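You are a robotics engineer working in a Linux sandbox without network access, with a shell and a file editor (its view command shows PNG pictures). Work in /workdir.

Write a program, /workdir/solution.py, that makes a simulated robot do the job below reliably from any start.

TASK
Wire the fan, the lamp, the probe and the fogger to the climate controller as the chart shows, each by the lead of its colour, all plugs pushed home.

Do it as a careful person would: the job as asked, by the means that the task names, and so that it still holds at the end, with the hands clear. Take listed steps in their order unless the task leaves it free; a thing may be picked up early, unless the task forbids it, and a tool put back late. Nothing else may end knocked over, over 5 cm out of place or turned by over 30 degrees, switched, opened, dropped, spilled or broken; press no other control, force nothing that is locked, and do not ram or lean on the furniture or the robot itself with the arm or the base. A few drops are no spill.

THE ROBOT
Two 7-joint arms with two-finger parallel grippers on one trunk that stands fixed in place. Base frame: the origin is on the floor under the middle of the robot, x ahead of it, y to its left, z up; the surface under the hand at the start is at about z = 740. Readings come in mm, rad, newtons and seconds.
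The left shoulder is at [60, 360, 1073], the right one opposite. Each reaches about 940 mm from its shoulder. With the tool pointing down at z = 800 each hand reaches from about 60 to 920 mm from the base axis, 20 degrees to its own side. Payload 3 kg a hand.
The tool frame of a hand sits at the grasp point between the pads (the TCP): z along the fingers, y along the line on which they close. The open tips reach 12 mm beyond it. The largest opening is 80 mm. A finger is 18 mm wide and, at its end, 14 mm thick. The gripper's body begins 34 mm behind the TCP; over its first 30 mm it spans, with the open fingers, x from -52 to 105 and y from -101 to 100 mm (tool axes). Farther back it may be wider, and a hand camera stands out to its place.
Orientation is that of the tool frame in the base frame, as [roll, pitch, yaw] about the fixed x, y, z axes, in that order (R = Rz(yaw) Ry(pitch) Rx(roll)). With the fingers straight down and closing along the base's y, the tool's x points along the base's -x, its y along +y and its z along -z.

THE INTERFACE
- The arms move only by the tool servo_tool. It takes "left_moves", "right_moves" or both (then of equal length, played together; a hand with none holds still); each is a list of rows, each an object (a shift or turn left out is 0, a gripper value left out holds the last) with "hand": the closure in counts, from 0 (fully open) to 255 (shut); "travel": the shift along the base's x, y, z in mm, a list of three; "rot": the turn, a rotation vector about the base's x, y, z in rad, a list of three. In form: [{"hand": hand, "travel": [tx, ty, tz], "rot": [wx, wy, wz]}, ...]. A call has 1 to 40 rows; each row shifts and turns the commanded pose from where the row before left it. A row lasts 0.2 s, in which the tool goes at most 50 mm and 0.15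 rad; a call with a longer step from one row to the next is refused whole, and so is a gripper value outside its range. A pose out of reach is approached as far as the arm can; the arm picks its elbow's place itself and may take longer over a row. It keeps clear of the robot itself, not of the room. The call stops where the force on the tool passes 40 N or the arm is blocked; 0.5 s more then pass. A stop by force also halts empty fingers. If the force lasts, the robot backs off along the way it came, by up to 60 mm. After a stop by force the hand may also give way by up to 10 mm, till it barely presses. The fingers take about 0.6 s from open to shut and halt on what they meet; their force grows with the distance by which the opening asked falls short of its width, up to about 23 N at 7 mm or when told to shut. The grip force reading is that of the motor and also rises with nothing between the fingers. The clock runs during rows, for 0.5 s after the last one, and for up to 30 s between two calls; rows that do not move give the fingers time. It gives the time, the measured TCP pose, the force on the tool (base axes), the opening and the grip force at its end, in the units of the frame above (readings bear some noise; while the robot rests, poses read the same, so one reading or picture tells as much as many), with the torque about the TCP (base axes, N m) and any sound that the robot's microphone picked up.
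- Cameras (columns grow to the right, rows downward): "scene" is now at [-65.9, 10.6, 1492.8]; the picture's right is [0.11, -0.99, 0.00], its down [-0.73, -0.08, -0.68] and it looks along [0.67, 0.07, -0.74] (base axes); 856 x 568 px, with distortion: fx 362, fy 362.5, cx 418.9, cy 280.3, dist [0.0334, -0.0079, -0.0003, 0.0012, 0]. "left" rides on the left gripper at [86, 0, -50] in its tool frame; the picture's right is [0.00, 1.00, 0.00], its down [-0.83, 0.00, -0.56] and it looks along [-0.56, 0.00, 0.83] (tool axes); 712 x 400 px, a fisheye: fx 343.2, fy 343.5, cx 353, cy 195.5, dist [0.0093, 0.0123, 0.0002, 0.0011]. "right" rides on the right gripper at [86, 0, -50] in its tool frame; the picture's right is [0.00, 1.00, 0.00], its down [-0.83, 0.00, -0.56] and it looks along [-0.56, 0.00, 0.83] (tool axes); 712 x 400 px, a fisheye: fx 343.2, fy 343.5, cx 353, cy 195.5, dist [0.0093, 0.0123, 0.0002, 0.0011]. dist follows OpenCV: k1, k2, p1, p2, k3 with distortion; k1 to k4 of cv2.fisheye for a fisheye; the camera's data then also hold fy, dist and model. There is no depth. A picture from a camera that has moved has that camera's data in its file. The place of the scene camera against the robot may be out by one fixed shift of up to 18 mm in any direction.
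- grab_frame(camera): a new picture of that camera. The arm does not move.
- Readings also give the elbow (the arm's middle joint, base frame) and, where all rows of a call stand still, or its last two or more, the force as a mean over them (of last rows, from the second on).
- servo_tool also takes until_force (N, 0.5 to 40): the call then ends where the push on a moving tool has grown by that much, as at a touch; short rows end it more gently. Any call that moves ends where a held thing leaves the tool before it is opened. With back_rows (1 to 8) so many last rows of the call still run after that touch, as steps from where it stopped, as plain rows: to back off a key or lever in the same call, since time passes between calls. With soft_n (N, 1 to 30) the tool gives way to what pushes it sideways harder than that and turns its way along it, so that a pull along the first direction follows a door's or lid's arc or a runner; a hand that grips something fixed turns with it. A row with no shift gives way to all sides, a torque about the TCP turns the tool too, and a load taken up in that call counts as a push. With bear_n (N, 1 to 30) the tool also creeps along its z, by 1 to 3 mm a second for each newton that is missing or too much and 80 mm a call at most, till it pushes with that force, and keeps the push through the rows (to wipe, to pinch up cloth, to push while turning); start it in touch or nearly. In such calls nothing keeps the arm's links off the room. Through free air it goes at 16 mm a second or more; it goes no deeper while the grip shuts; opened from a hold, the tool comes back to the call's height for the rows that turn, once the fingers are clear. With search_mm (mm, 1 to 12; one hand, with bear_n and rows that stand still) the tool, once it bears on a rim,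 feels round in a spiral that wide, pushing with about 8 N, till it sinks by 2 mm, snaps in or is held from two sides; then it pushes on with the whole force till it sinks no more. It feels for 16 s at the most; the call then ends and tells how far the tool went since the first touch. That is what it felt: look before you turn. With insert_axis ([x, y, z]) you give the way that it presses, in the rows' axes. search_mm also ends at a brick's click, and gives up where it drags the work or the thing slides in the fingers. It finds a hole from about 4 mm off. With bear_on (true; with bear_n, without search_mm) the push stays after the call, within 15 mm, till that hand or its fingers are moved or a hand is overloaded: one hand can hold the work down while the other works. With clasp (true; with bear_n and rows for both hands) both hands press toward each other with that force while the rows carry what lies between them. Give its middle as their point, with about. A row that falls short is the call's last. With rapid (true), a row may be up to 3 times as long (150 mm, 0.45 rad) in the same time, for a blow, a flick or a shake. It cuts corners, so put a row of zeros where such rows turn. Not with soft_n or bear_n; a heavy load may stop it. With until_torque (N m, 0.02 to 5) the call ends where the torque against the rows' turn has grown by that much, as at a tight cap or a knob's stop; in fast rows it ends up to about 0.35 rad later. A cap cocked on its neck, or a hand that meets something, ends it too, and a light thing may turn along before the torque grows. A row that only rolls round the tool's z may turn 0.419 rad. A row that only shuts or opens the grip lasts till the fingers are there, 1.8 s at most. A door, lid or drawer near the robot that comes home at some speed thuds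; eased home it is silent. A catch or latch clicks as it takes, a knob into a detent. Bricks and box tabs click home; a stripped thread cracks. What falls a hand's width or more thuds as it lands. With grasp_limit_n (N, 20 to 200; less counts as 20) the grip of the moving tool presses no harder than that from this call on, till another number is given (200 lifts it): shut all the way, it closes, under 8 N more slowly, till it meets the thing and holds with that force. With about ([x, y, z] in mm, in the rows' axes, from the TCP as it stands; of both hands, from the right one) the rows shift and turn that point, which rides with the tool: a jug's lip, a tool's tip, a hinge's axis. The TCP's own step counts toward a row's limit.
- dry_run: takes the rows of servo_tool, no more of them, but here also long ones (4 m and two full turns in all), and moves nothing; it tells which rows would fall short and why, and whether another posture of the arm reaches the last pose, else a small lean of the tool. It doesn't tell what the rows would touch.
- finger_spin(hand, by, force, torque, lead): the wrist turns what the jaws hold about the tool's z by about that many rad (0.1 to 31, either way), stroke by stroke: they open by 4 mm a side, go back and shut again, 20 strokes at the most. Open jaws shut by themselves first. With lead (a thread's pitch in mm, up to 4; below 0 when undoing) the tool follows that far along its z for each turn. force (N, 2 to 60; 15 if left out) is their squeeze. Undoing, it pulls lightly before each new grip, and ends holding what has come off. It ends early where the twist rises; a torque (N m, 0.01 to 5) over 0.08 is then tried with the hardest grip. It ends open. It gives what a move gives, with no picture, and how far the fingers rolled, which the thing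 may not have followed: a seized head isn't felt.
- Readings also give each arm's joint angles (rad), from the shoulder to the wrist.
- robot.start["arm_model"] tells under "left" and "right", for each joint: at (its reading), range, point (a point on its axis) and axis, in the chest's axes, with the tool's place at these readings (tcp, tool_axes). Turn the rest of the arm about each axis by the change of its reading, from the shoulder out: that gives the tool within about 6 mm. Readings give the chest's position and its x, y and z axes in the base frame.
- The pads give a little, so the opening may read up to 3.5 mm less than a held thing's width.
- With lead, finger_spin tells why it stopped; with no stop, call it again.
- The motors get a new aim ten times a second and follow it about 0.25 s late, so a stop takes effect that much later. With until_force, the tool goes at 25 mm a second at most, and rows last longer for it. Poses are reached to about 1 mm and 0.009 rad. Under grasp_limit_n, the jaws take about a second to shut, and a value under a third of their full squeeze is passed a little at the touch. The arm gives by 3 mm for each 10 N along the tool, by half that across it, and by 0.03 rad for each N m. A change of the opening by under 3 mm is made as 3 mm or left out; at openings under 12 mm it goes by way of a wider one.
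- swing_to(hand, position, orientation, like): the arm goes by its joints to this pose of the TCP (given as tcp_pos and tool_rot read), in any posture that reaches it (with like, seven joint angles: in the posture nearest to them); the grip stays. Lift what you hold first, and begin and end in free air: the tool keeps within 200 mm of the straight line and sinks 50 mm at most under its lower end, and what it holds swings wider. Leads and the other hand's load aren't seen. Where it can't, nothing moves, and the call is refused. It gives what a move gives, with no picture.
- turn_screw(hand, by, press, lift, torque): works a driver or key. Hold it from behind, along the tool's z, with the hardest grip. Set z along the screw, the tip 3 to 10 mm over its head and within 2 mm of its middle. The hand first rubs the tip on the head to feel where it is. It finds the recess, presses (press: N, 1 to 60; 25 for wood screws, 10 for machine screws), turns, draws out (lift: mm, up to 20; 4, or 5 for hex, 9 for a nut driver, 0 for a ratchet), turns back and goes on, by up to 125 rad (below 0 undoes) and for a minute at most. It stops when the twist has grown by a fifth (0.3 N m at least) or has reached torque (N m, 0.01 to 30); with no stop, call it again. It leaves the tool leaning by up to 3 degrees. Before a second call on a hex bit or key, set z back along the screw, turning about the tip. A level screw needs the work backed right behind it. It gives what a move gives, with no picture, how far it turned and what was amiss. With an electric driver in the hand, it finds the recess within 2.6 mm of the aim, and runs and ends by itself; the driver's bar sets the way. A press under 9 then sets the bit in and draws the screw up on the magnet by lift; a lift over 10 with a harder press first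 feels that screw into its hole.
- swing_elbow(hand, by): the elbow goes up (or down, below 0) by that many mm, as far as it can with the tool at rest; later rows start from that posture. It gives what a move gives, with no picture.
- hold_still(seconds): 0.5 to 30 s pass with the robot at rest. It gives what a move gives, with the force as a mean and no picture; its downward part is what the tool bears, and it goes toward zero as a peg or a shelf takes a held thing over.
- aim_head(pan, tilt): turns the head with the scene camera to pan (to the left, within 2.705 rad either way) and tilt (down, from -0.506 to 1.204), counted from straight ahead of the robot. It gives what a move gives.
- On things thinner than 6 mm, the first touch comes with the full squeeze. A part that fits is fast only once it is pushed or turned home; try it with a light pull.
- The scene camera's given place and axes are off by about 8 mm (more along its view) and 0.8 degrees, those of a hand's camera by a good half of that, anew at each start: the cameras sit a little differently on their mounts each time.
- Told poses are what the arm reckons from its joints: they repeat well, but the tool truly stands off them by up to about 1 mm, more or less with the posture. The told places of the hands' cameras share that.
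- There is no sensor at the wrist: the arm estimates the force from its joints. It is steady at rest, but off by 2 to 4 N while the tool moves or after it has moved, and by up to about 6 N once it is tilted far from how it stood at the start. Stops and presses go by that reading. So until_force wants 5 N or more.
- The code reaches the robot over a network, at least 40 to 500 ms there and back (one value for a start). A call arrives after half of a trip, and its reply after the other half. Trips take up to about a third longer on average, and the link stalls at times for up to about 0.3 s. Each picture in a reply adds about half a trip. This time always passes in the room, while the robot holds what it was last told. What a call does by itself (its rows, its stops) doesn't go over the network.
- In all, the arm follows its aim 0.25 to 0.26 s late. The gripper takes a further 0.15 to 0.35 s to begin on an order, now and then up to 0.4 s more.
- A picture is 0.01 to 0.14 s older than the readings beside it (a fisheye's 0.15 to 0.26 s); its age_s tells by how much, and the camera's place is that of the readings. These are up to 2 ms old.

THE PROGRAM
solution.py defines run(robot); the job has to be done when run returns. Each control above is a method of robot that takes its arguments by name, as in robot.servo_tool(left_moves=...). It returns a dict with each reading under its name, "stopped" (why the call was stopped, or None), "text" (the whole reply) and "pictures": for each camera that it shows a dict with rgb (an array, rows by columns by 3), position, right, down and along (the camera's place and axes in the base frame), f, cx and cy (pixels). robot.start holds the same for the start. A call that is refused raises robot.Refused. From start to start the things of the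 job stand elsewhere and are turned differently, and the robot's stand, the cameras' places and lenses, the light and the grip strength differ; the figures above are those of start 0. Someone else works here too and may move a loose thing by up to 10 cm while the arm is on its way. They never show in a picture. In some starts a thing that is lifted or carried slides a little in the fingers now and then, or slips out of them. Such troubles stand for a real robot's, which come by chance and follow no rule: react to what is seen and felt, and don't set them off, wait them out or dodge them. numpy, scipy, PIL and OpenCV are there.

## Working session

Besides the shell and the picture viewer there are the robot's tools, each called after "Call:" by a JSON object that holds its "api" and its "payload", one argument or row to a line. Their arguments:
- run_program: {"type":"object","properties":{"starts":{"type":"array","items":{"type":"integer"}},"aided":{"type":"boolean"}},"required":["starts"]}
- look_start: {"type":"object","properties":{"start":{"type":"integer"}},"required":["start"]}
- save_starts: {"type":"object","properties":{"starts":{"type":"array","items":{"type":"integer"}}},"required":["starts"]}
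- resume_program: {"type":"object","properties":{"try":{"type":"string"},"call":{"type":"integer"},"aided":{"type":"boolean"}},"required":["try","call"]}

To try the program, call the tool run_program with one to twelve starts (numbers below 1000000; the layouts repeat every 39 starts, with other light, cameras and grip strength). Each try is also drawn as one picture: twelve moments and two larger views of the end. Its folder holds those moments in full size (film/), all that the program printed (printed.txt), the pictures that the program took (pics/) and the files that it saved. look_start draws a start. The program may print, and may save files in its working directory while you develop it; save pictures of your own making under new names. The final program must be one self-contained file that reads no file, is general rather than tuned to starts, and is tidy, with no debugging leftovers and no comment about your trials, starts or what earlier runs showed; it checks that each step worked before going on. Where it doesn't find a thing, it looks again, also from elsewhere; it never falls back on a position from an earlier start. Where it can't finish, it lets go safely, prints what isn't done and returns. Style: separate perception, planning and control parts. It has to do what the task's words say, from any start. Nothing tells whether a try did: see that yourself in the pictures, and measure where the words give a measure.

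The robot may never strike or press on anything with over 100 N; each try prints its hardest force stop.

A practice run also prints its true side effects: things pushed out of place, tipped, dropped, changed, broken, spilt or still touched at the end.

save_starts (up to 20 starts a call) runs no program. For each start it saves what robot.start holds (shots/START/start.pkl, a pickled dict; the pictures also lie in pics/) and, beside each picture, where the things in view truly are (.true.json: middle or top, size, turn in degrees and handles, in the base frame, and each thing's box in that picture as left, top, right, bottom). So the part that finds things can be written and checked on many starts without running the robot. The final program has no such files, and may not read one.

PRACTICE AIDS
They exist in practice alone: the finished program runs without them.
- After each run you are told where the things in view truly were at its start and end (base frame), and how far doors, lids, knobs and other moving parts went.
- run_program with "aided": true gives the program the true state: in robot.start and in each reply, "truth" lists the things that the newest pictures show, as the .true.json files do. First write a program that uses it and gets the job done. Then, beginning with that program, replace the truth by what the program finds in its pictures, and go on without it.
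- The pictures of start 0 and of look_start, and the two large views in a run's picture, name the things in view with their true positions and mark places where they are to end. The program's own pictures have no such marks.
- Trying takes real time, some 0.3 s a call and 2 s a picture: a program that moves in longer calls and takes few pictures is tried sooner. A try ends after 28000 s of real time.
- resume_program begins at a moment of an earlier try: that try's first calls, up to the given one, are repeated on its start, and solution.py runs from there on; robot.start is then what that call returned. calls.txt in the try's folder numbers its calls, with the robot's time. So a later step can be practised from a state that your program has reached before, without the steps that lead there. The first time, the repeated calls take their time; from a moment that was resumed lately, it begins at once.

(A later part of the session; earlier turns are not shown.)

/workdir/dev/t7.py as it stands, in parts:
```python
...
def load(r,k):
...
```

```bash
        offset = np.array([0.0, (PLUG_GRIP @ held).pos[1], slide.pos[2] * (abs(slide.pos[2]) > 1.0)])
        home = (step.socket.seat() @ PLUG_GRIP).shifted(-offset)
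        start = home.shifted([-PIN_LENGTH - 8, 0, 0])
        self.arms.move(hand, start, speed=50)
        self.arms.sounds.clear()
        self.arms.feel(hand, home.shifted([-3, 0, 0]), speed=10)
        self.arms.press(hand, PUSH, search)
        if self.arms.heard("snap") and self.arms.pose(hand).pos[0] > home.pos[0] - 8:
            return True
        self.arms.nudge(hand, [-10, 0, 0])
        self.arms.move(hand, start.shifted([-4, 0, 0]), speed=25)
        return False

    def _wire(self, step):
        hand, seat = step.hand, step.socket.seat()
        above = self._take_plug(step, PLUG_GRIP)
        as_taken = self._see_held(step)
        before = (seat @ PLUG_GRIP).shifted([-PIN_LENGTH - 12, 0, 0])
        if step.plug.socket:
            self.arms.move(hand, before, speed=25)
        else:
            self.arms.move(hand, above, before.shifted([-15, 0, PLUG_CARRY_HEIGHT - before.pos[2]]), before, speed=100)
        if not any(self._push_in(step, as_taken, search) for search in (None, 4.0, None)):
            raise Trouble("the plug did not snap in")
        self.arms.grip(hand, GRASP_OPENING)
        self.arms.nudge(hand, [-12, 0, 12])
        self.arms.move(hand, self.arms.pose(hand).shifted([-8, 0, 25]), plug_poses(seat)[0], speed=100)
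        plug = seated_plug([self.arms.look(hand)], step.colour, step.socket)
        if plug is None or not plug.looks_home:
            raise Trouble("the plug is not seen in its socket")


# --------------------------------------------------------------------------
# The job
# --------------------------------------------------------------------------

MOST_STEPS = 60


def take_step(step, planner, handler, scout):
    try:
        handler.do(step)
        planner.note_success(step)
    except Trouble as trouble:
        print(f"{step.colour} lead, {step.purpose}: {trouble}")
        planner.note_setback(step)
        handler.let_go(step.hand)
    scout.withdraw(step.hand)


def clear_hands(handler, scout):
    for hand in HANDS:
        try:
            handler.let_go(hand)
            if scout.arms.pose(hand).pos[2] < TRAVEL_HEIGHT:
                scout.withdraw(hand)
        except Trouble as trouble:
            print(f"the {hand} hand could not be drawn back: {trouble}")


def run(robot):
    arms = Arms(robot, Rig())
    scout = Scout(arms)
    handler = Handler(arms, scout)
    try:
        planner = Planner(arms.reaches, scout.find_targets())
    except Trouble as trouble:
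        print(f"Not done: no lead is wired, as {trouble}.")
        return
    for _ in range(MOST_STEPS):
        try:
            step = planner.next_step(scout.find_leads(planner))
            if step is None:
                break
            take_step(step, planner, handler, scout)
        except Trouble as trouble:
            print(trouble)
            clear_hands(handler, scout)
    for colour, socket in planner.undone():
        print(f"Not done: the {colour} lead is not home in {socket}.")
    if not planner.undone():
        print("All four leads are wired.")
EOF
python - <<'EOF'
import re
p='/workdir/src/c_leads.py'; s=open(p).read()
s=s.replace('''    @property
    def points(self):
        """Middle lines of cords that would cover as much table as the plug."""''','''    @property
    def looks_home(self):
        return self.pose.pos[0] > self.socket.seat().pos[0] - 4.5

    @property
    def points(self):
        """Middle lines of cords that would cover as much table as the plug."""''')
s=s.replace('''    The cord runs from the first plug on, and to the second if it is whole.
''','''    The cord runs from a loose end on, and to the other loose plug if it is whole.
''')
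s=s.replace('''        return np.concatenate([self.cord, self.traces, *(plug.points for plug in self.plugs)])
''','''        return np.concatenate([self.cord, self.traces, *(plug.points for plug in self.plugs)])
''')
s=s.replace('''        return len(self.seated) == 2

''','''        return len(self.seated) == 2

    @property
    def made_out(self):
        return self.whole or (len(self.plugs) == 2 and bool(self.seated))

''')
s=s.replace('''def lying_plug_near(view, colour, pose):
    """A plug's exact pose from a close view, or None if none lies near the pose."""
    table = TableMap([view], pose.pos[:2] - 60, pose.pos[:2] + 60)
    fits = [fit_lying_plug(view, colour, guess) for guess in [pose] + plug_guesses(table, colour)[:2]]
    found, agreement = max(fits, key=lambda fit: fit[1])
    distance, angle = found.gap(pose)
    return found if agreement > 0.5 and distance < 10 and angle < 0.5 else None
''','''def lying_plug_near(view, colour, plug):
    """A lying plug as a close view shows it, or None if it is not where it was."""
    table = TableMap([view], plug.xy - 60, plug.xy + 60)
    fits = [fit_lying_plug(view, colour, guess) for guess in [plug.pose] + plug_guesses(table, colour)[:2]]
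    pose, agreement = max(fits, key=lambda fit: fit[1])
    distance, angle = pose.gap(plug.pose)
    return Plug(pose) if agreement > 0.5 and distance < 10 and angle < 0.5 else None
''')
s=s.replace('''and (shown == index).sum() > 0}
''','''and (shown == index).any()}
    elif len(seated) == 1:
        lead.cord = trace_cord(table, colour, seated[0])[0][::-1]
''')
s=s.replace('''def cord_shift(''','''def leads_in(views, targets, area):
    table = TableMap(views, *area, sockets=sum(targets.values(), []))
    return [find_lead(table, views, colour, sockets) for colour, sockets in targets.items()]


def cord_shift(''')
open(p,'w').write(s)
p='/workdir/src/d_kin.py'; s=open(p).read(); open(p,'w').write('\n\n'+s.strip('\n')+'\n')
p='/workdir/src/c_leads.py'; s=open(p).read(); open(p,'w').write('\n\n'+s.strip('\n')+'\n')
p='/workdir/src/b_view.py'; s=open(p).read(); open(p,'w').write('\n\n'+s.strip('\n')+'\n')
p='/workdir/src/a_base.py'; s=open(p).read(); open(p,'w').write(s.strip('\n')+'\n')
EOF
cat > dev/hooks.py <<'EOF'

def _install(robot):
    G=globals(); cnt=Counter(); st={'seq':[]}
    def note(*a): print('##',*a,file=robot.f,flush=True)
    def bench(): return (st['rig'].bench.pos,st['rig'].bench.rot)
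    def keep(name,view,**k):
        cnt[name]+=1; pickle.dump({'view':flat(view),'bench':bench(),'truth':robot.truth,**k},open(f'{name}{cnt[name]:02d}.pkl','wb'))
    def truth_err(colour,pose):
        ts=[t for t in robot.truth or [] if t['name']==colour+' plug']
        if not ts or pose is None: return ''
        q=st['rig'].bench@pose; t=min(ts,key=lambda t:np.linalg.norm(t['centre']-q.pos))
        return np.r_[(q.apply([2 if colour=='green' else 0,0,0])-t['centre'])@q.rot,np.degrees(wrap(q.heading-np.radians(t['yaw']+90)))]
    ri=Rig.__init__
    def init(s): ri(s); st['rig']=s
    Rig.__init__=init
    fl=G['find_lead']
    def find_lead(table,views,*a): st['table'],st['views']=table,views; return fl(table,views,*a)
    G['find_lead']=find_lead
    ns=Planner.next_step
    def next_step(s,leads):
        st['planner']=s; state={'tries':dict(s.tries),'setbacks':dict(s.setbacks),'pile':list(s.pile),'home':[x.pos[1] for x in s.home]}
        t=time.process_time(); step=ns(s,leads); t=time.process_time()-t
        cnt['map']+=1; im=draw(st['table'],leads); tb=st['table']
        px=lambda p:tuple(int(v) for v in (np.array(tb.labels.shape)-1-(np.asarray(p)[:2]-tb.low))[::-1])
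        if isinstance(step,Wiring): cv2.arrowedLine(im,px(step.plug.xy),px(step.socket.pos),(0,200,200),2); d=f'{step.plug.xy} {np.degrees(step.plug.pose.heading):.0f} -> {step.socket.pos[1]:.0f}'
        elif isinstance(step,Moving): cv2.arrowedLine(im,px(step.plug.xy),px(step.target.pos),(255,120,0),2); d=f'{step.plug.xy} {np.degrees(step.plug.pose.heading):.0f} grip {[g is step.grip for g in HIGH_GRIPS].index(True)} -> {step.target.pos[:2]} {np.degrees(step.target.heading):.0f}'
        elif step: cv2.arrowedLine(im,px(step.pinch.pos),px(step.descent[-1].pos),(200,0,200),2); d=f'{step.pinch.pos[:2]} -> {step.descent[-1].pos[:2]}'
        d=f'{step.purpose} {step.hand} {step.colour} {d}' if step else 'none'
        cv2.imwrite(f'map{cnt["map"]:02d}.png',im[:,:,::-1])
        pickle.dump({'views':[flat(v) for v in st['views']],'bench':bench(),'targets':{c:[x.pos for x in p] for c,p in s.targets.items()},**state},open(f'map{cnt["map"]:02d}.pkl','wb'))
        note(f'[{cnt["map"]}] call {robot.n} views {len(st["views"])} plan {t:.1f}s',d,'|',' '.join(f'{l.colour[0]}{len(l.seated)}{len(l.loose)}{"w" if l.whole else ""}{"".join("<"+u[0] for u in l.under)}' for l in leads))
        note('over',*[f'{(p.pose.pos-p.socket.seat().pos)[0]:.1f}' for l in leads for p in l.seated])
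        st['seq'].append(d[0]+(step.colour[0].upper() if step else '')+('+'*(len(st['views'])>4)))
        return step
    Planner.next_step=next_step
    lp=G['lying_plug_near']
    def lying_plug_near(view,colour,plug):
        r=lp(view,colour,plug); pose=plug.pose; keep('near',view,colour=colour,pose=(pose.pos,pose.rot))
        note('near',colour,None if r is None else (r.pose.pos-pose.pos,round(float(np.degrees(wrap(r.pose.heading-pose.heading))),1),round(float(fit_lying_plug(view,colour,r.pose)[1]),2)),'err',r and truth_err(colour,r.pose)); st['ref']=None; return r
    G['lying_plug_near']=lying_plug_near
    hp=G['held_plug']
    def held_plug(view,colour,exp):
        r=hp(view,colour,exp); keep('held',view,colour=colour)
        if r is None: note('held None')
        else:
            d=exp.inverse()@r; ref=st.get('ref')
            if ref is None: st['ref']=r; note('taken',colour,d.pos,np.degrees(rotation_vector(d.rot))[1:2],'nominal err',truth_err(colour,view.gripper@exp))
            else: e=ref.inverse()@r; note('slide',colour,e.pos,np.degrees(rotation_vector(e.rot))[1:2],'nominal err',truth_err(colour,view.gripper@exp))
        return r
    G['held_plug']=held_plug
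    sp=G['seated_plug']
    def seated_plug(views,colour,socket):
        r=sp(views,colour,socket)
        if len(views)==1:
            st['ref']=None; keep('seat',views[0],colour=colour,socket=socket.pos); note('seat',colour,round(socket.pos[1]),None if r is None else r.pose.pos-socket.seat().pos,'true',truth_err(colour,socket.seat()))
        return r
    G['seated_plug']=seated_plug
    return st
_run=run
def run(robot):
    robot=Logged(robot); st=_install(robot)
    _p=print
    def both(*a,**k):
        _p(*a,**k)
        if 'file' not in k: _p('## !!',*a,file=robot.f,flush=True)
    globals()['print']=both
    try: _run(robot)
    finally: _p(' '.join(st['seq']),'| elbow',robot.elbow,'swings',robot.swings,robot.odd)
EOF
python - <<'EOF'
p='/workdir/dev/dbg.py'; s=open(p).read()
s=s.replace("s.truth={}","s.truth={}; s.elbow=0; s.swings=0; s.odd=[]")
s=s.replace("if a!='insert_axis'}","if a not in('insert_axis','position','like','orientation')}\n            s.elbow=max(s.elbow,round(o['left_elbow'][1]),-round(o['right_elbow'][1])); s.swings+=name=='swing_to'\n            s.odd+=[(s.n,w) for w in ('leant','thud','pop','left the tool','crack') if w in o['text']]")
open(p,'w').write(s)
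EOF
./build.sh && python -m pyflakes solution.py 2>/dev/null | head; cat > dev/t7.py <<'EOF'
exec(open('/workdir/dev/off.py').read())
def load(r,k):
    d=pickle.load(open(f'/workdir/runs/{r}/map{k:02d}.pkl','rb')); views=[unflat(v) for v in d['views']]
    n=int(r.split('start')[1])%39
    pl,tg,arms=offline_planner(d,n if n<26 else 0); table=TableMap(views,*TABLE_AREA,sockets=sum(tg.values(),[]))
    leads=[find_lead(table,views,c,tg[c]) for c in tg]
    if 'tries' in d:
        pl.tries.update(d['tries']); pl.setbacks.update(d['setbacks']); pl.pile=d['pile']; pl.home={s for p in tg.values() for s in p if s.pos[1] in d['home']}
    else: pl.home={p.socket for l in leads for p in l.seated}
    return d,views,pl,tg,arms,table,leads
def desc(st):
    if not st: return None
    return (st.purpose,st.hand,st.colour,*((st.plug.xy,round(st.socket.pos[1])) if isinstance(st,Wiring) else (st.plug.xy,st.target.pos[:2],round(np.degrees(st.target.heading))) if isinstance(st,Moving) else (st.pinch.pos[:2],st.descent[-1].pos[:2])))
if __name__=='__main__':
  for a in sys.argv[1:]:
    r,k=a.split(':'); d,views,pl,tg,arms,table,leads=load(r,int(k))
    save(draw(table,leads),'a')
    if os.environ.get('V'):
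      for l in leads:
        print(l.colour,l.whole,l.under,[(p.xy,round(np.degrees(p.pose.heading)),bool(p.socket)) for p in l.plugs])
        for p in l.loose:
            po=plug_poses(p.pose)
            print('   dev',clear_of_devices(*po),'fit',fingers_fit(po[-1].pos[:2],p.pose.heading,l,others_than(l,leads)),{h:[round(float(arms.kinematics[h].margin(arms.rig.bench@q)),2) for q in po] for h in HANDS})
    for _ in range(int(os.environ.get('N',1))):
        t=time.time(); st=pl.next_step(leads); print(a,desc(st),round(time.time()-t,1))
EOF
N=8 python dev/t7.py 015_start14:12 015_start14:16 015_start13:12 015_start20:10
```

```text
015_start14:12 ('move', 'left', 'blue', array([-181.9,  136.7]), array([-95. , 177.4]), 0) 0.0
015_start14:12 ('move', 'left', 'blue', array([-181.9,  136.7]), array([-95. , 177.4]), 0) 0.0
015_start14:12 ('drag', 'left', 'blue', array([-218.4,  105.6]), array([-258.4,  105.6])) 0.0
015_start14:12 ('drag', 'left', 'blue', array([-218.4,  105.6]), array([-258.4,  105.6])) 0.0
015_start14:12 ('bring', 'right', 'green', array([-283.8, -159.5]), array([-276., -280.])) 0.2
015_start14:12 ('bring', 'right', 'green', array([-283.8, -159.5]), array([-276., -280.])) 0.1
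015_start14:12 ('park', 'right', 'green', array([-283.8, -159.5]), array([-276., -280.])) 0.3
015_start14:12 ('park', 'right', 'green', array([-283.8, -159.5]), array([-276., -280.])) 0.3
015_start14:16 ('move', 'left', 'blue', array([-128.1,  258.5]), array([-95. , 177.4]), 0) 0.0
015_start14:16 ('move', 'left', 'blue', array([-128.1,  258.5]), array([-95. , 177.4]), 0) 0.0
015_start14:16 ('drag', 'left', 'blue', array([-193.9,  188.8]), array([-233.9,  188.8])) 0.0
015_start14:16 ('drag', 'left', 'blue', array([-193.9,  188.8]), array([-233.9,  188.8])) 0.0
015_start14:16 ('bring', 'right', 'green', array([-284.3, -159.9]), array([-276., -280.])) 0.2
015_start14:16 ('bring', 'right', 'green', array([-284.3, -159.9]), array([-276., -280.])) 0.1
015_start14:16 ('park', 'right', 'green', array([-284.3, -159.9]), array([-276., -280.])) 0.3
015_start14:16 ('park', 'right', 'green', array([-284.3, -159.9]), array([-276., -280.])) 0.3
015_start13:12 ('bring', 'right', 'green', array([-285.2, -260.7]), array([-276., -280.])) 0.3
015_start13:12 ('bring', 'right', 'green', array([-285.2, -260.7]), array([-276., -280.])) 0.1
015_start13:12 ('wire', 'right', 'green', array([ -91.8, -296.4]), -285) 0.0
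015_start13:12 ('wire', 'right', 'green', array([ -91.8, -296.4]), -285) 0.0
015_start13:12 ('park', 'right', 'green', array([-285.2, -260.7]), array([-276., -280.])) 0.4
015_start13:12 ('park', 'right', 'green', array([-285.2, -260.7]), array([-276., -280.])) 0.4
015_start13:12 ('move', 'right', 'green', array([-108.3, -210.1]), array([-155.,    9.]), 0) 0.0
015_start13:12 ('move', 'right', 'green', array([-108.3, -210.1]), array([-155.,    9.]), 0) 0.0
015_start20:10 ('wire', 'left', 'blue', array([-100. ,  199.6]), 179) 0.5
015_start20:10 ('wire', 'left', 'blue', array([-100. ,  199.6]), 179) 0.3
015_start20:10 ('bring', 'left', 'blue', array([-285.9,  159.3]), array([-276.,  160.])) 0.3
015_start20:10 ('bring', 'left', 'blue', array([-285.9,  159.3]), array([-276.,  160.])) 0.3
015_start20:10 ('park', 'left', 'green', array([-284.6,  380. ]), array([-311., -260.])) 0.5
015_start20:10 ('park', 'left', 'green', array([-284.6,  380. ]), array([-311., -260.])) 0.5
015_start20:10 ('move', 'left', 'green', array([-94.1, 341.2]), array([ -95. , -281.5]), 0) 0.2
015_start20:10 ('move', 'left', 'green', array([-94.1, 341.2]), array([ -95. , -281.5]), 0) 0.1
```

Call:
{"api": "run_program", "payload": {
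  "starts": [1,2,3,5,6,7,8,9,10,11,12,14],
  "aided": true
}}

```text
start 1: the program ran to its end; ended at 774 s after 390 calls; force stops 0; side effects: none; picture: runs/020_start1/film.png
truly, at the start (base frame, mm): blue lead middle [543.0, -139.0, 743.0]; blue plug middle [675.0, -130.0, 747.0], turned -113.0 degrees; blue plug middle [629.0, -240.0, 747.0], turned -113.0 degrees; yellow lead middle [551.0, 68.0, 744.0]; yellow plug middle [669.0, 127.0, 747.0], turned -91.0 degrees; yellow plug middle [668.0, 6.0, 747.0], turned -91.0 degrees; green lead middle [644.0, 386.0, 743.0]; green plug middle [762.0, 449.0, 747.0], turned -88.0 degrees; green plug middle [765.0, 329.0, 747.0], turned -88.0 degrees; red lead middle [585.0, 165.0, 743.0]; red plug middle [714.0, 193.0, 747.0], turned -105.0 degrees; red plug middle [683.0, 77.0, 747.0], turned -105.0 degrees
truly, at the end (base frame, mm): blue lead middle [654.0, 207.0, 753.0]; blue plug middle [770.0, 265.0, 771.0], turned -90.0 degrees; blue plug middle [771.0, 156.0, 772.0], turned -90.0 degrees; yellow lead middle [668.0, 245.0, 760.0]; yellow plug middle [770.0, 112.0, 771.0], turned 90.0 degrees; yellow plug middle [771.0, 375.0, 772.0], turned 90.0 degrees; green lead middle [669.0, -64.0, 754.0]; green plug middle [773.0, 68.0, 772.0], turned -90.0 degrees; green plug middle [773.0, -195.0, 772.0], turned -90.0 degrees; red lead middle [654.0, -30.0, 755.0]; red plug middle [771.0, 24.0, 772.0], turned -90.0 degrees; red plug middle [771.0, -85.0, 772.0], turned -90.0 degrees
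green lead, wire: the plug has slid in the fingers
All four leads are wired.
pY wR wR bB wB wB pG bG wG wG mG wG pY pY mY bY wY wY n | elbow 415 swings 2 []

start 2: the program ran to its end; ended at 614 s after 334 calls; force stops 0; side effects: none; picture: runs/020_start2/film.png
truly, at the start (base frame, mm): blue lead middle [464.0, -251.0, 743.0]; blue plug middle [547.0, -148.0, 747.0], turned -66.0 degrees; blue plug middle [596.0, -257.0, 747.0], turned -66.0 degrees; yellow lead middle [600.0, 234.0, 743.0]; yellow plug middle [735.0, 269.0, 747.0], turned -109.0 degrees; yellow plug middle [696.0, 155.0, 747.0], turned -109.0 degrees; green lead middle [551.0, 359.0, 743.0]; green plug middle [673.0, 414.0, 747.0], turned -92.0 degrees; green plug middle [669.0, 294.0, 747.0], turned -92.0 degrees; red lead middle [595.0, -124.0, 743.0]; red plug middle [673.0, -83.0, 747.0], turned -65.0 degrees; red plug middle [724.0, -191.0, 747.0], turned -65.0 degrees
truly, at the end (base frame, mm): blue lead middle [604.0, 163.0, 754.0]; blue plug middle [721.0, 215.0, 772.0], turned -90.0 degrees; blue plug middle [721.0, 106.0, 772.0], turned -90.0 degrees; yellow lead middle [619.0, 186.0, 754.0]; yellow plug middle [721.0, 325.0, 772.0], turned -90.0 degrees; yellow plug middle [721.0, 62.0, 772.0], turned -90.0 degrees; green lead middle [619.0, -114.0, 754.0]; green plug middle [723.0, 18.0, 772.0], turned -91.0 degrees; green plug middle [723.0, -245.0, 772.0], turned -90.0 degrees; red lead middle [630.0, -27.0, 754.0]; red plug middle [721.0, -26.0, 772.0], turned -90.0 degrees; red plug middle [721.0, -135.0, 772.0], turned -90.0 degrees
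All four leads are wired.
pB bR wR wR pG bY wY wY pB bG wG wG pB wB wB n | elbow 444 swings 3 []

start 3: the program ran to its end; ended at 575 s after 322 calls; force stops 0; side effects: none; picture: runs/020_start3/film.png
truly, at the start (base frame, mm): blue lead middle [577.0, -225.0, 743.0]; blue plug middle [652.0, -116.0, 747.0], turned -62.0 degrees; blue plug middle [709.0, -222.0, 747.0], turned -62.0 degrees; yellow lead middle [521.0, 154.0, 743.0]; yellow plug middle [608.0, 253.0, 747.0], turned -68.0 degrees; yellow plug middle [653.0, 142.0, 747.0], turned -68.0 degrees; green lead middle [547.0, 405.0, 743.0]; green plug middle [678.0, 433.0, 747.0], turned -104.0 degrees; green plug middle [649.0, 317.0, 747.0], turned -104.0 degrees; red lead middle [532.0, -34.0, 743.0]; red plug middle [590.0, 84.0, 747.0], turned -53.0 degrees; red plug middle [662.0, -12.0, 747.0], turned -53.0 degrees
truly, at the end (base frame, mm): blue lead middle [604.0, 208.0, 755.0]; blue plug middle [721.0, 265.0, 772.0], turned -90.0 degrees; blue plug middle [721.0, 156.0, 772.0], turned -90.0 degrees; yellow lead middle [619.0, 242.0, 753.0]; yellow plug middle [721.0, 375.0, 772.0], turned -90.0 degrees; yellow plug middle [721.0, 112.0, 772.0], turned -90.0 degrees; green lead middle [618.0, -64.0, 757.0]; green plug middle [723.0, 68.0, 772.0], turned -90.0 degrees; green plug middle [723.0, -195.0, 772.0], turned -90.0 degrees; red lead middle [604.0, -33.0, 752.0]; red plug middle [721.0, 24.0, 772.0], turned -90.0 degrees; red plug middle [721.0, -85.0, 772.0], turned -90.0 degrees
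All four leads are wired.
bR wR wR pG wY wY pB bB wB wB pG bG wG wG n | elbow 463 swings 2 []

start 5: the program ran to its end; ended at 587 s after 321 calls; force stops 0; side effects: none; picture: runs/020_start5/film.png
truly, at the start (base frame, mm): blue lead middle [596.0, -100.0, 743.0]; blue plug middle [725.0, -73.0, 747.0], turned -105.0 degrees; blue plug middle [694.0, -189.0, 747.0], turned -105.0 degrees; yellow lead middle [514.0, 68.0, 743.0]; yellow plug middle [605.0, 164.0, 747.0], turned -72.0 degrees; yellow plug middle [644.0, 50.0, 747.0], turned -73.0 degrees; green lead middle [593.0, 423.0, 743.0]; green plug middle [726.0, 405.0, 747.0], turned -124.0 degrees; green plug middle [659.0, 306.0, 747.0], turned -124.0 degrees; red lead middle [554.0, 72.0, 744.0]; red plug middle [683.0, 105.0, 747.0], turned -105.0 degrees; red plug middle [653.0, -14.0, 747.0], turned -99.0 degrees
truly, at the end (base frame, mm): blue lead middle [604.0, 163.0, 755.0]; blue plug middle [721.0, 215.0, 772.0], turned -90.0 degrees; blue plug middle [721.0, 106.0, 772.0], turned -89.0 degrees; yellow lead middle [619.0, 193.0, 754.0]; yellow plug middle [721.0, 325.0, 772.0], turned -90.0 degrees; yellow plug middle [721.0, 62.0, 772.0], turned -90.0 degrees; green lead middle [619.0, -114.0, 754.0]; green plug middle [723.0, 18.0, 772.0], turned -90.0 degrees; green plug middle [723.0, -245.0, 772.0], turned -90.0 degrees; red lead middle [604.0, -83.0, 755.0]; red plug middle [721.0, -26.0, 772.0], turned -90.0 degrees; red plug middle [721.0, -135.0, 772.0], turned -90.0 degrees
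All four leads are wired.
pB pG pR wY wY wG wG bR wR wR pB bB wB wB n | elbow 458 swings 5 []

start 6: the program ran to its end; ended at 686 s after 339 calls; force stops 0; side effects: none; picture: runs/020_start6/film.png
truly, at the start (base frame, mm): blue lead middle [436.0, -154.0, 743.0]; blue plug middle [567.0, -139.0, 747.0], turned -110.0 degrees; blue plug middle [526.0, -251.0, 747.0], turned -110.0 degrees; yellow lead middle [516.0, 66.0, 744.0]; yellow plug middle [589.0, 176.0, 747.0], turned -60.0 degrees; yellow plug middle [648.0, 72.0, 747.0], turned -60.0 degrees; green lead middle [581.0, 179.0, 743.0]; green plug middle [685.0, 264.0, 747.0], turned -77.0 degrees; green plug middle [712.0, 148.0, 747.0], turned -77.0 degrees; red lead middle [529.0, -102.0, 744.0]; red plug middle [590.0, 15.0, 747.0], turned -56.0 degrees; red plug middle [657.0, -85.0, 747.0], turned -56.0 degrees
truly, at the end (base frame, mm): blue lead middle [604.0, 163.0, 756.0]; blue plug middle [721.0, 215.0, 772.0], turned -90.0 degrees; blue plug middle [721.0, 106.0, 773.0], turned -90.0 degrees; yellow lead middle [619.0, 193.0, 753.0]; yellow plug middle [721.0, 325.0, 771.0], turned -90.0 degrees; yellow plug middle [721.0, 62.0, 772.0], turned -90.0 degrees; green lead middle [618.0, -115.0, 758.0]; green plug middle [723.0, 18.0, 772.0], turned -90.0 degrees; green plug middle [723.0, -245.0, 772.0], turned -90.0 degrees; red lead middle [605.0, -80.0, 754.0]; red plug middle [721.0, -26.0, 772.0], turned -90.0 degrees; red plug middle [721.0, -135.0, 772.0], turned -90.0 degrees
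All four leads are wired.
pY pG wY wY pR bB wB wB bR wR wR pG bG wG wG n | elbow 454 swings 2 [(301, 'pop')]

start 7: the program ran to its end; ended at 619 s after 339 calls; force stops 0; side effects: none; picture: runs/020_start7/film.png
truly, at the start (base frame, mm): blue lead middle [585.0, -233.0, 743.0]; blue plug middle [694.0, -158.0, 747.0], turned -82.0 degrees; blue plug middle [709.0, -277.0, 747.0], turned -82.0 degrees; yellow lead middle [553.0, 10.0, 743.0]; yellow plug middle [642.0, 107.0, 747.0], turned -69.0 degrees; yellow plug middle [684.0, -6.0, 747.0], turned -70.0 degrees; green lead middle [555.0, 389.0, 743.0]; green plug middle [670.0, 459.0, 747.0], turned -85.0 degrees; green plug middle [680.0, 340.0, 747.0], turned -85.0 degrees; red lead middle [546.0, -16.0, 744.0]; red plug middle [666.0, 39.0, 747.0], turned -91.0 degrees; red plug middle [662.0, -81.0, 747.0], turned -91.0 degrees
truly, at the end (base frame, mm): blue lead middle [604.0, 208.0, 755.0]; blue plug middle [721.0, 265.0, 772.0], turned -90.0 degrees; blue plug middle [721.0, 156.0, 772.0], turned -90.0 degrees; yellow lead middle [619.0, 243.0, 754.0]; yellow plug middle [721.0, 375.0, 772.0], turned -90.0 degrees; yellow plug middle [721.0, 112.0, 772.0], turned -90.0 degrees; green lead middle [618.0, -64.0, 758.0]; green plug middle [723.0, 68.0, 772.0], turned -91.0 degrees; green plug middle [723.0, -195.0, 772.0], turned -90.0 degrees; red lead middle [605.0, -32.0, 754.0]; red plug middle [721.0, 24.0, 772.0], turned -90.0 degrees; red plug middle [721.0, -85.0, 772.0], turned -90.0 degrees
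All four leads are wired.
pG pB wR wR bY wY wY pB bB wB wB pG bG wG wG n | elbow 423 swings 1 []

start 8: the program ran to its end; ended at 586 s after 300 calls; force stops 0; side effects: none; picture: runs/020_start8/film.png
truly, at the start (base frame, mm): blue lead middle [515.0, -281.0, 743.0]; blue plug middle [578.0, -164.0, 747.0], turned -55.0 degrees; blue plug middle [646.0, -263.0, 747.0], turned -55.0 degrees; yellow lead middle [515.0, 140.0, 744.0]; yellow plug middle [641.0, 178.0, 747.0], turned -100.0 degrees; yellow plug middle [620.0, 60.0, 747.0], turned -100.0 degrees; green lead middle [532.0, 348.0, 743.0]; green plug middle [666.0, 353.0, 747.0], turned -115.0 degrees; green plug middle [616.0, 244.0, 747.0], turned -115.0 degrees; red lead middle [516.0, 36.0, 743.0]; red plug middle [624.0, 112.0, 747.0], turned -82.0 degrees; red plug middle [640.0, -7.0, 747.0], turned -82.0 degrees
truly, at the end (base frame, mm): blue lead middle [604.0, 156.0, 753.0]; blue plug middle [721.0, 215.0, 772.0], turned -90.0 degrees; blue plug middle [721.0, 106.0, 771.0], turned -90.0 degrees; yellow lead middle [618.0, 194.0, 758.0]; yellow plug middle [721.0, 325.0, 772.0], turned -90.0 degrees; yellow plug middle [721.0, 62.0, 772.0], turned -90.0 degrees; green lead middle [618.0, -115.0, 757.0]; green plug middle [723.0, 18.0, 772.0], turned -90.0 degrees; green plug middle [723.0, -245.0, 772.0], turned -90.0 degrees; red lead middle [605.0, -77.0, 752.0]; red plug middle [721.0, -26.0, 772.0], turned -90.0 degrees; red plug middle [720.0, -135.0, 771.0], turned -90.0 degrees
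All four leads are wired.
pY wR wR bB wB wB pG bY wY wY bG wG wG n | elbow 465 swings 3 []

start 9: the program ran to its end; ended at 573 s after 314 calls; force stops 0; side effects: none; picture: runs/020_start9/film.png
truly, at the start (base frame, mm): blue lead middle [563.0, -147.0, 743.0]; blue plug middle [695.0, -133.0, 747.0], turned -111.0 degrees; blue plug middle [652.0, -244.0, 747.0], turned -111.0 degrees; yellow lead middle [619.0, 170.0, 743.0]; yellow plug middle [728.0, 221.0, 747.0], turned -81.0 degrees; yellow plug middle [747.0, 103.0, 747.0], turned -81.0 degrees; green lead middle [481.0, 288.0, 743.0]; green plug middle [615.0, 286.0, 747.0], turned -117.0 degrees; green plug middle [560.0, 179.0, 747.0], turned -117.0 degrees; red lead middle [553.0, -43.0, 744.0]; red plug middle [657.0, 36.0, 747.0], turned -78.0 degrees; red plug middle [682.0, -82.0, 747.0], turned -85.0 degrees
truly, at the end (base frame, mm): blue lead middle [654.0, 208.0, 756.0]; blue plug middle [771.0, 265.0, 773.0], turned -90.0 degrees; blue plug middle [771.0, 156.0, 772.0], turned -90.0 degrees; yellow lead middle [670.0, 253.0, 755.0]; yellow plug middle [771.0, 375.0, 772.0], turned -89.0 degrees; yellow plug middle [771.0, 112.0, 772.0], turned -90.0 degrees; green lead middle [668.0, -64.0, 758.0]; green plug middle [773.0, 68.0, 772.0], turned -90.0 degrees; green plug middle [773.0, -195.0, 772.0], turned -90.0 degrees; red lead middle [654.0, -27.0, 753.0]; red plug middle [771.0, 24.0, 772.0], turned -90.0 degrees; red plug middle [771.0, -85.0, 772.0], turned -90.0 degrees
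All four leads are wired.
bR wR wR pG wY wY pB bB wB wB pG bG wG wG n | elbow 417 swings 0 []

start 10: the program ran to its end; ended at 652 s after 319 calls; force stops 0; side effects: none; picture: runs/020_start10/film.png
truly, at the start (base frame, mm): blue lead middle [521.0, -129.0, 744.0]; blue plug middle [633.0, -55.0, 747.0], turned -83.0 degrees; blue plug middle [643.0, -174.0, 747.0], turned -83.0 degrees; yellow lead middle [498.0, 156.0, 743.0]; yellow plug middle [622.0, 201.0, 747.0], turned -96.0 degrees; yellow plug middle [608.0, 82.0, 747.0], turned -97.0 degrees; green lead middle [517.0, 202.0, 744.0]; green plug middle [643.0, 253.0, 747.0], turned -95.0 degrees; green plug middle [630.0, 133.0, 747.0], turned -97.0 degrees; red lead middle [540.0, -16.0, 743.0]; red plug middle [671.0, 6.0, 747.0], turned -107.0 degrees; red plug middle [633.0, -109.0, 747.0], turned -103.0 degrees
truly, at the end (base frame, mm): blue lead middle [604.0, 164.0, 755.0]; blue plug middle [721.0, 215.0, 772.0], turned -90.0 degrees; blue plug middle [721.0, 106.0, 772.0], turned -90.0 degrees; yellow lead middle [619.0, 193.0, 754.0]; yellow plug middle [721.0, 325.0, 772.0], turned -90.0 degrees; yellow plug middle [721.0, 62.0, 772.0], turned -90.0 degrees; green lead middle [618.0, -111.0, 757.0]; green plug middle [723.0, 18.0, 772.0], turned -90.0 degrees; green plug middle [723.0, -245.0, 772.0], turned -90.0 degrees; red lead middle [605.0, -83.0, 753.0]; red plug middle [721.0, -26.0, 772.0], turned -90.0 degrees; red plug middle [721.0, -135.0, 772.0], turned -90.0 degrees
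green lead, wire: the plug did not snap in
All four leads are wired.
pB wR wR pG wY wY bB wB wB wG mG wG wG n | elbow 456 swings 2 []

start 11: the program ran to its end; ended at 610 s after 331 calls; force stops 1, the hardest at 40 N; side effects: none; picture: runs/020_start11/film.png
truly, at the start (base frame, mm): blue lead middle [604.0, -275.0, 743.0]; blue plug middle [682.0, -168.0, 747.0], turned -63.0 degrees; blue plug middle [736.0, -275.0, 747.0], turned -63.0 degrees; yellow lead middle [630.0, 150.0, 743.0]; yellow plug middle [761.0, 162.0, 747.0], turned -112.0 degrees; yellow plug middle [717.0, 50.0, 747.0], turned -112.0 degrees; green lead middle [513.0, 260.0, 743.0]; green plug middle [647.0, 267.0, 747.0], turned -113.0 degrees; green plug middle [599.0, 157.0, 747.0], turned -113.0 degrees; red lead middle [629.0, -105.0, 743.0]; red plug middle [731.0, -25.0, 747.0], turned -76.0 degrees; red plug middle [759.0, -141.0, 747.0], turned -76.0 degrees
truly, at the end (base frame, mm): blue lead middle [654.0, 156.0, 755.0]; blue plug middle [771.0, 215.0, 772.0], turned -90.0 degrees; blue plug middle [771.0, 106.0, 772.0], turned -89.0 degrees; yellow lead middle [669.0, 192.0, 754.0]; yellow plug middle [771.0, 325.0, 772.0], turned -90.0 degrees; yellow plug middle [771.0, 62.0, 772.0], turned -90.0 degrees; green lead middle [667.0, -114.0, 758.0]; green plug middle [773.0, 18.0, 772.0], turned -90.0 degrees; green plug middle [772.0, -245.0, 772.0], turned -90.0 degrees; red lead middle [655.0, -71.0, 753.0]; red plug middle [771.0, -26.0, 772.0], turned -90.0 degrees; red plug middle [771.0, -135.0, 772.0], turned -90.0 degrees
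All four leads are wired.
bR wR wR pG bY wY wY pB bB wB wB pG bG wG wG n | elbow 429 swings 0 []

start 12: the program ran to its end; ended at 762 s after 334 calls; force stops 0; side effects: none; picture: runs/020_start12/film.png
truly, at the start (base frame, mm): blue lead middle [526.0, -148.0, 743.0]; blue plug middle [608.0, -44.0, 747.0], turned -64.0 degrees; blue plug middle [658.0, -152.0, 747.0], turned -65.0 degrees; yellow lead middle [504.0, 102.0, 744.0]; yellow plug middle [618.0, 165.0, 747.0], turned -86.0 degrees; yellow plug middle [626.0, 45.0, 747.0], turned -89.0 degrees; green lead middle [546.0, 304.0, 743.0]; green plug middle [641.0, 398.0, 747.0], turned -72.0 degrees; green plug middle [678.0, 284.0, 747.0], turned -72.0 degrees; red lead middle [573.0, 3.0, 743.0]; red plug middle [660.0, 99.0, 747.0], turned -71.0 degrees; red plug middle [706.0, -12.0, 747.0], turned -69.0 degrees
truly, at the end (base frame, mm): blue lead middle [604.0, 157.0, 753.0]; blue plug middle [721.0, 215.0, 772.0], turned -90.0 degrees; blue plug middle [721.0, 106.0, 772.0], turned -90.0 degrees; yellow lead middle [618.0, 194.0, 757.0]; yellow plug middle [721.0, 325.0, 772.0], turned -90.0 degrees; yellow plug middle [721.0, 62.0, 772.0], turned -89.0 degrees; green lead middle [618.0, -115.0, 758.0]; green plug middle [723.0, 18.0, 772.0], turned -90.0 degrees; green plug middle [723.0, -245.0, 772.0], turned -90.0 degrees; red lead middle [604.0, -82.0, 753.0]; red plug middle [721.0, -26.0, 772.0], turned -90.0 degrees; red plug middle [721.0, -135.0, 772.0], turned -90.0 degrees
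All four leads are wired.
pY pB bR wR wR bB wB wB pG bY wY wY bG wG wG n | elbow 429 swings 2 []

start 14: the program ran to its end; ended at 722 s after 369 calls; force stops 0; side effects: none; picture: runs/020_start14/film.png
truly, at the start (base frame, mm): blue lead middle [477.0, -145.0, 743.0]; blue plug middle [567.0, -48.0, 747.0], turned -70.0 degrees; blue plug middle [609.0, -161.0, 747.0], turned -70.0 degrees; yellow lead middle [568.0, 73.0, 743.0]; yellow plug middle [643.0, 182.0, 747.0], turned -61.0 degrees; yellow plug middle [698.0, 77.0, 747.0], turned -62.0 degrees; green lead middle [555.0, 362.0, 743.0]; green plug middle [689.0, 347.0, 747.0], turned -123.0 degrees; green plug middle [623.0, 246.0, 747.0], turned -123.0 degrees; red lead middle [580.0, -19.0, 745.0]; red plug middle [704.0, 27.0, 747.0], turned -94.0 degrees; red plug middle [689.0, -92.0, 747.0], turned -96.0 degrees
truly, at the end (base frame, mm): blue lead middle [604.0, 164.0, 755.0]; blue plug middle [721.0, 215.0, 772.0], turned -90.0 degrees; blue plug middle [721.0, 106.0, 772.0], turned -90.0 degrees; yellow lead middle [619.0, 193.0, 754.0]; yellow plug middle [721.0, 325.0, 772.0], turned -90.0 degrees; yellow plug middle [721.0, 62.0, 772.0], turned -90.0 degrees; green lead middle [618.0, -114.0, 758.0]; green plug middle [723.0, 18.0, 772.0], turned -91.0 degrees; green plug middle [723.0, -245.0, 772.0], turned -90.0 degrees; red lead middle [604.0, -82.0, 754.0]; red plug middle [720.0, -26.0, 773.0], turned -90.0 degrees; red plug middle [721.0, -135.0, 772.0], turned -90.0 degrees
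All four leads are wired.
pB bR bR pY wR wR pG wY wY pB bB wB wB pG bG wG wG n | elbow 439 swings 4 []
```

```bash
cd /workdir && for s in 1 8 14; do echo == $s; grep -E 'bear_n|^## (seat|slide|!!)' runs/020_start$s/log.txt | sed -E "s/servo_tool //; s/E[lr]\[.*J\[[^]]*\]//; s/(left|right) joints allow.*\]//; s/nominal err/ne/" | cut -c1-150 | paste - - - | cut -c1-260; done; python - <<'EOF'
import pickle
d=pickle.load(open('/workdir/runs/020_start8/seat01.pkl','rb'))
print([t for t in d['truth'] if 'red' in t['name']])
EOF
```

```text
== 1
## slide red [ 1.1  0.1 -0.1] [0.7] ne [ 0.1 -0.   0.8 -0.5]	60 106.0 {'right_moves': 4, 'bear_n': 28.0} ([762.9, -85.4, 781.1], [-15.7, -5.6, 4.4], 13.3)    | heard: snap	## seat red -176 [ 1.3  0.2 -1.3] true [-0.1  0.2 -0.3  0.1]
## slide red [-0.4  0.1  0.1] [-0.5] ne [-1.4 -0.9 -0.1 -0.7]	83 146.2 {'left_moves': 4, 'bear_n': 28.0} ([762.0, 23.0, 780.9], [-27.0, 5.4, 3.7], 13.3)    | heard: snap	## seat red -67 [-1.1 -0.8 -0.1] true [ 0.3  0.4 -0.   0.1]
## slide blue [ 0.3  0.1 -0.4] [-0.7] ne [-1.7 -0.6  0.2  0.1]	123 233.1 {'left_moves': 4, 'bear_n': 28.0} ([762.0, 155.2, 781.3], [-22.1, 0.3, 4.2], 13.3)    | heard: snap	## seat blue 65 [-0.9 -0.6 -0.1] true [-0.   0.2  0.2  0.1]
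## slide blue [-0.4  0.1 -0.7] [-3.3] ne [-0.6 -0.7  0.6 -0. ]	146 272.9 {'left_moves': 4, 'bear_n': 28.0} ([762.7, 263.9, 780.2], [-19.3, 0.2, 1.4], 13.3)    | heard: snap	## seat blue 173 [-1.8 -0.  -0.3] true [ 0.9 -0.3  1.2  0.1]
## slide green [-2.7 -0.1 -0.4] [-0.3] ne [-1.  -0.5 -0.8 -0.8]	204 402.6 {'right_moves': 4, 'bear_n': 28.0} ([762.0, -195.7, 780.5], [-21.4, -4.9, 3.6], 13.3)    | heard: snap	## seat green -287 [-0.5  0.2 -0. ] true [ 0.2  0.1 -0.1  0.1]
## slide green [ 0.3 -0.  -0.5] [-8.4] ne [-1.3 -0.3  0.3 -0. ]	## !! green lead, wire: the plug has slid in the fingers	## slide green [-0.8  0.3 -0.7] [-0.9] ne [-2.2 -0.4 -0.1 -0.4]
263 512.7 {'left_moves': 4, 'bear_n': 28.0} ([761.5, 67.2, 780.6], [-24.8, 4.3, 2.2], 13.3)    | heard: snap	## seat green -23 [-1.2 -1.1 -0.1] true [0.2 0.4 0.2 0.1]	## slide yellow [ 0.2  0.2 -0.2] [0.3] ne [   0.    -0.8    0.4 -180. ]
356 719.2 {'left_moves': 4, 'bear_n': 28.0} ([762.7, 374.3, 780.9], [-19.3, 1.8, 2.8], 13.3)    | heard: snap	## seat yellow 283 [ 1.3  0.5 -1. ] true [  -0.5   -0.7    0.1 -179.9]	## slide yellow [0.1 0.2 0.2] [-3.4] ne [  -1.7   -0.6   -1.  -179.8]
379 757.5 {'left_moves': 4, 'bear_n': 28.0} ([761.3, 111.5, 779.8], [-13.4, 1.1, -3.2], 13.3)    | heard: snap	## seat yellow 21 [-2.1 -0.5 -0.4] true [   1.     0.3    1.2 -179.9]	## !! All four leads are wired.
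== 8
## slide red [ 1.6 -0.3 -0.8] [-4.2] ne [-1.   0.4 -0.4 -0.6]	56 104.2 {'right_moves': 4, 'bear_n': 28.0} ([711.8, -134.2, 780.3], [-12.9, -1.2, 3.0], 13.1)    | heard: snap	## seat red -173 [ 0.9  0.1 -2.2] true [ 0.3 -0.3  0.7 -0. ]
## slide red [-0.1  0.1 -0.1] [-0.4] ne [-2.6  0.8 -1.   0. ]	79 145.0 {'right_moves': 4, 'bear_n': 28.0} ([711.2, -25.2, 780.6], [-22.2, -1.4, 2.3], 13.1)    | heard: snap	## seat red -64 [-0.6  0.2 -0.2] true [-0.4 -0.5  0.2 -0. ]
## slide blue [ 0.6 -0.1 -0.3] [0.1] ne [-0.9 -1.   0.6 -0.6]	119 230.0 {'left_moves': 4, 'bear_n': 28.0} ([712.6, 214.2, 781.2], [-17.7, -0.4, 3.8], 13.1)    | heard: snap	## seat blue 176 [-0.1 -0.1 -0.1] true [-0.4 -0.9  0.2 -0. ]
## slide blue [ 0.6  0.  -0.6] [-3.6] ne [ 0.5  0.1  0.6 -0.2]	142 270.3 {'left_moves': 4, 'bear_n': 28.0} ([713.5, 105.2, 780.9], [-22.9, 2.7, 4.1], 13.1)    | heard: snap	## seat blue 67 [-0.4 -0.2 -0.3] true [-0.5 -0.7  1.4 -0. ]
## slide yellow [ 0.5  0.2 -0.1] [0.1] ne [ 0.9 -0.1 -1.4 -0.1]	201 406.5 {'left_moves': 4, 'bear_n': 28.0} ([713.8, 324.3, 780.0], [-18.5, -0.1, -0.5], 13.1)    | heard: snap	## seat yellow 286 [ 1.6 -0.2 -1.1] true [-0.7 -0.9  0.1 -0. ]
## slide yellow [-0.1 -0.4  0.3] [0.4] ne [-1.2 -0.9 -0.8 -0.7]	225 449.6 {'left_moves': 4, 'bear_n': 28.0} ([712.4, 61.0, 780.5], [-23.1, 2.6, 2.4], 13.1)    | heard: snap	## seat yellow 24 [-0.3 -0.5 -0.2] true [-0.5 -0.6  0.3 -0. ]
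## slide green [-1.   0.1  0.1] [-0.2] ne [-0.5  0.9  0.3 -1. ]	265 529.0 {'right_moves': 4, 'bear_n': 28.0} ([712.3, -244.5, 781.0], [-25.4, -2.1, 5.4], 13.1)    | heard: snap	## seat green -283 [-0.7 -0.3 -0.2] true [-0.5 -0.3 -0.2 -0. ]
## slide green [-0.7  0.1 -0. ] [-0.9] ne [-1.8  1.1  0.6 -0.1]	289 571.2 {'right_moves': 4, 'bear_n': 28.0} ([711.6, 18.7, 781.8], [-25.0, -5.1, 7.3], 13.0)    | heard: snap	## seat green -20 [-1.2  0.4 -0.3] true [-0.4 -0.6  0.3 -0. ]
## !! All four leads are wired.		
== 14
## slide red [ 1.2 -0.2  0.1] [0.5] ne [-1.4 -0.1  0.1  0.2]	107 222.0 {'right_moves': 4, 'bear_n': 28.0} ([711.6, -134.7, 780.8], [-26.9, -2.6, 4.2], 13.1)    | heard: snap	## seat red -173 [ 0.6  0.  -0.3] true [-1.1 -0.7 -0.1 -0. ]
## slide red [ 0.8 -0.  -0.2] [-0.4] ne [-1.6  0.2 -1.1  0. ]	130 261.4 {'right_moves': 4, 'bear_n': 28.0} ([711.7, -25.8, 781.0], [-24.4, -5.7, 5.6], 13.1)    | heard: snap	## seat red -64 [-0.2  0.   0. ] true [ 0.5 -0.4 -1.2 -0. ]
## slide yellow [-0.1  0.4 -0.2] [-0.4] ne [ 0.3 -0.2  0.  -0.1]	171 345.2 {'left_moves': 4, 'bear_n': 28.0} ([713.4, 61.8, 781.1], [-24.2, 5.1, 5.2], 13.1)    | heard: snap	## seat yellow 25 [ 0.4 -0.2 -0. ] true [-0.6 -0.1 -0.  -0. ]
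## slide yellow [ 0.8 -0.1 -0.4] [-0.3] ne [-0.6 -0.1 -1.  -0.6]	194 383.4 {'left_moves': 4, 'bear_n': 28.0} ([712.6, 324.9, 780.6], [-22.8, -0.8, 3.3], 13.1)    | heard: snap	## seat yellow 288 [ 0.9  0.  -0.7] true [-0.6 -0.1  0.3 -0. ]
## slide blue [-0.3 -0.2  0.1] [0.8] ne [-0.6 -0.2 -0.8  0.7]	252 508.6 {'left_moves': 4, 'bear_n': 28.0} ([712.6, 215.2, 780.9], [-26.1, 2.4, 3.7], 13.1)    | heard: snap	## seat blue 177 [ 0.5 -0.1 -0. ] true [-0.6 -0.3  0.3 -0. ]
## slide blue [-1.   0.3 -0.3] [0.2] ne [-0.8 -0.1  0.7  1. ]	275 544.8 {'left_moves': 4, 'bear_n': 28.0} ([712.6, 106.0, 781.4], [-18.8, 2.3, 4.7], 13.1)    | heard: snap	## seat blue 69 [ 0.5 -0.6 -0. ] true [-0.6 -0.1  0.  -0. ]
## slide green [ 0.  -0.1 -0.8] [-0.6] ne [-0.9  0.4  0.5  0.7]	334 670.0 {'right_moves': 4, 'bear_n': 28.0} ([712.8, -244.6, 780.6], [-21.7, 0.3, 2.1], 13.1)    | heard: snap	## seat green -283 [-0.4  0.4 -0.1] true [-0.7 -1.   0.1 -0. ]
## slide green [-0.2 -0.1 -0.5] [-0.2] ne [-1.5  0.4  0.   1. ]	358 708.5 {'right_moves': 4, 'bear_n': 28.0} ([712.5, 18.3, 780.7], [-24.8, -4.7, 5.0], 13.1)    | heard: snap	## seat green -20 [-1.  -0.2 -0. ] true [-0.5 -0.3 -0.   1. ]
## !! All four leads are wired.		
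[{'name': 'red lead', 'centre': [574.0, -49.0, 747.0], 'corners': [[699.0, -135.0, 769.0], [610.0, 95.0, 747.0], [519.0, 9.0, 742.0], [577.0, -124.0, 746.0]], 'top_z': 769.0}, {'name': 'red plug', 'centre': [627.0, 109.0, 747.0], 'size': [14.0, 14.0, 48.0], 'yaw': -49.0, 'tilt': 90, 'foot_top_z': [740.0, 754.0]}, {'name': 'red plug', 'centre': [720.0, -135.0, 771.0], 'size': [14.0, 14.0, 48.0], 'yaw': -90.0, 'tilt': 94, 'foot_top_z': [762.0, 779.0]}]
```

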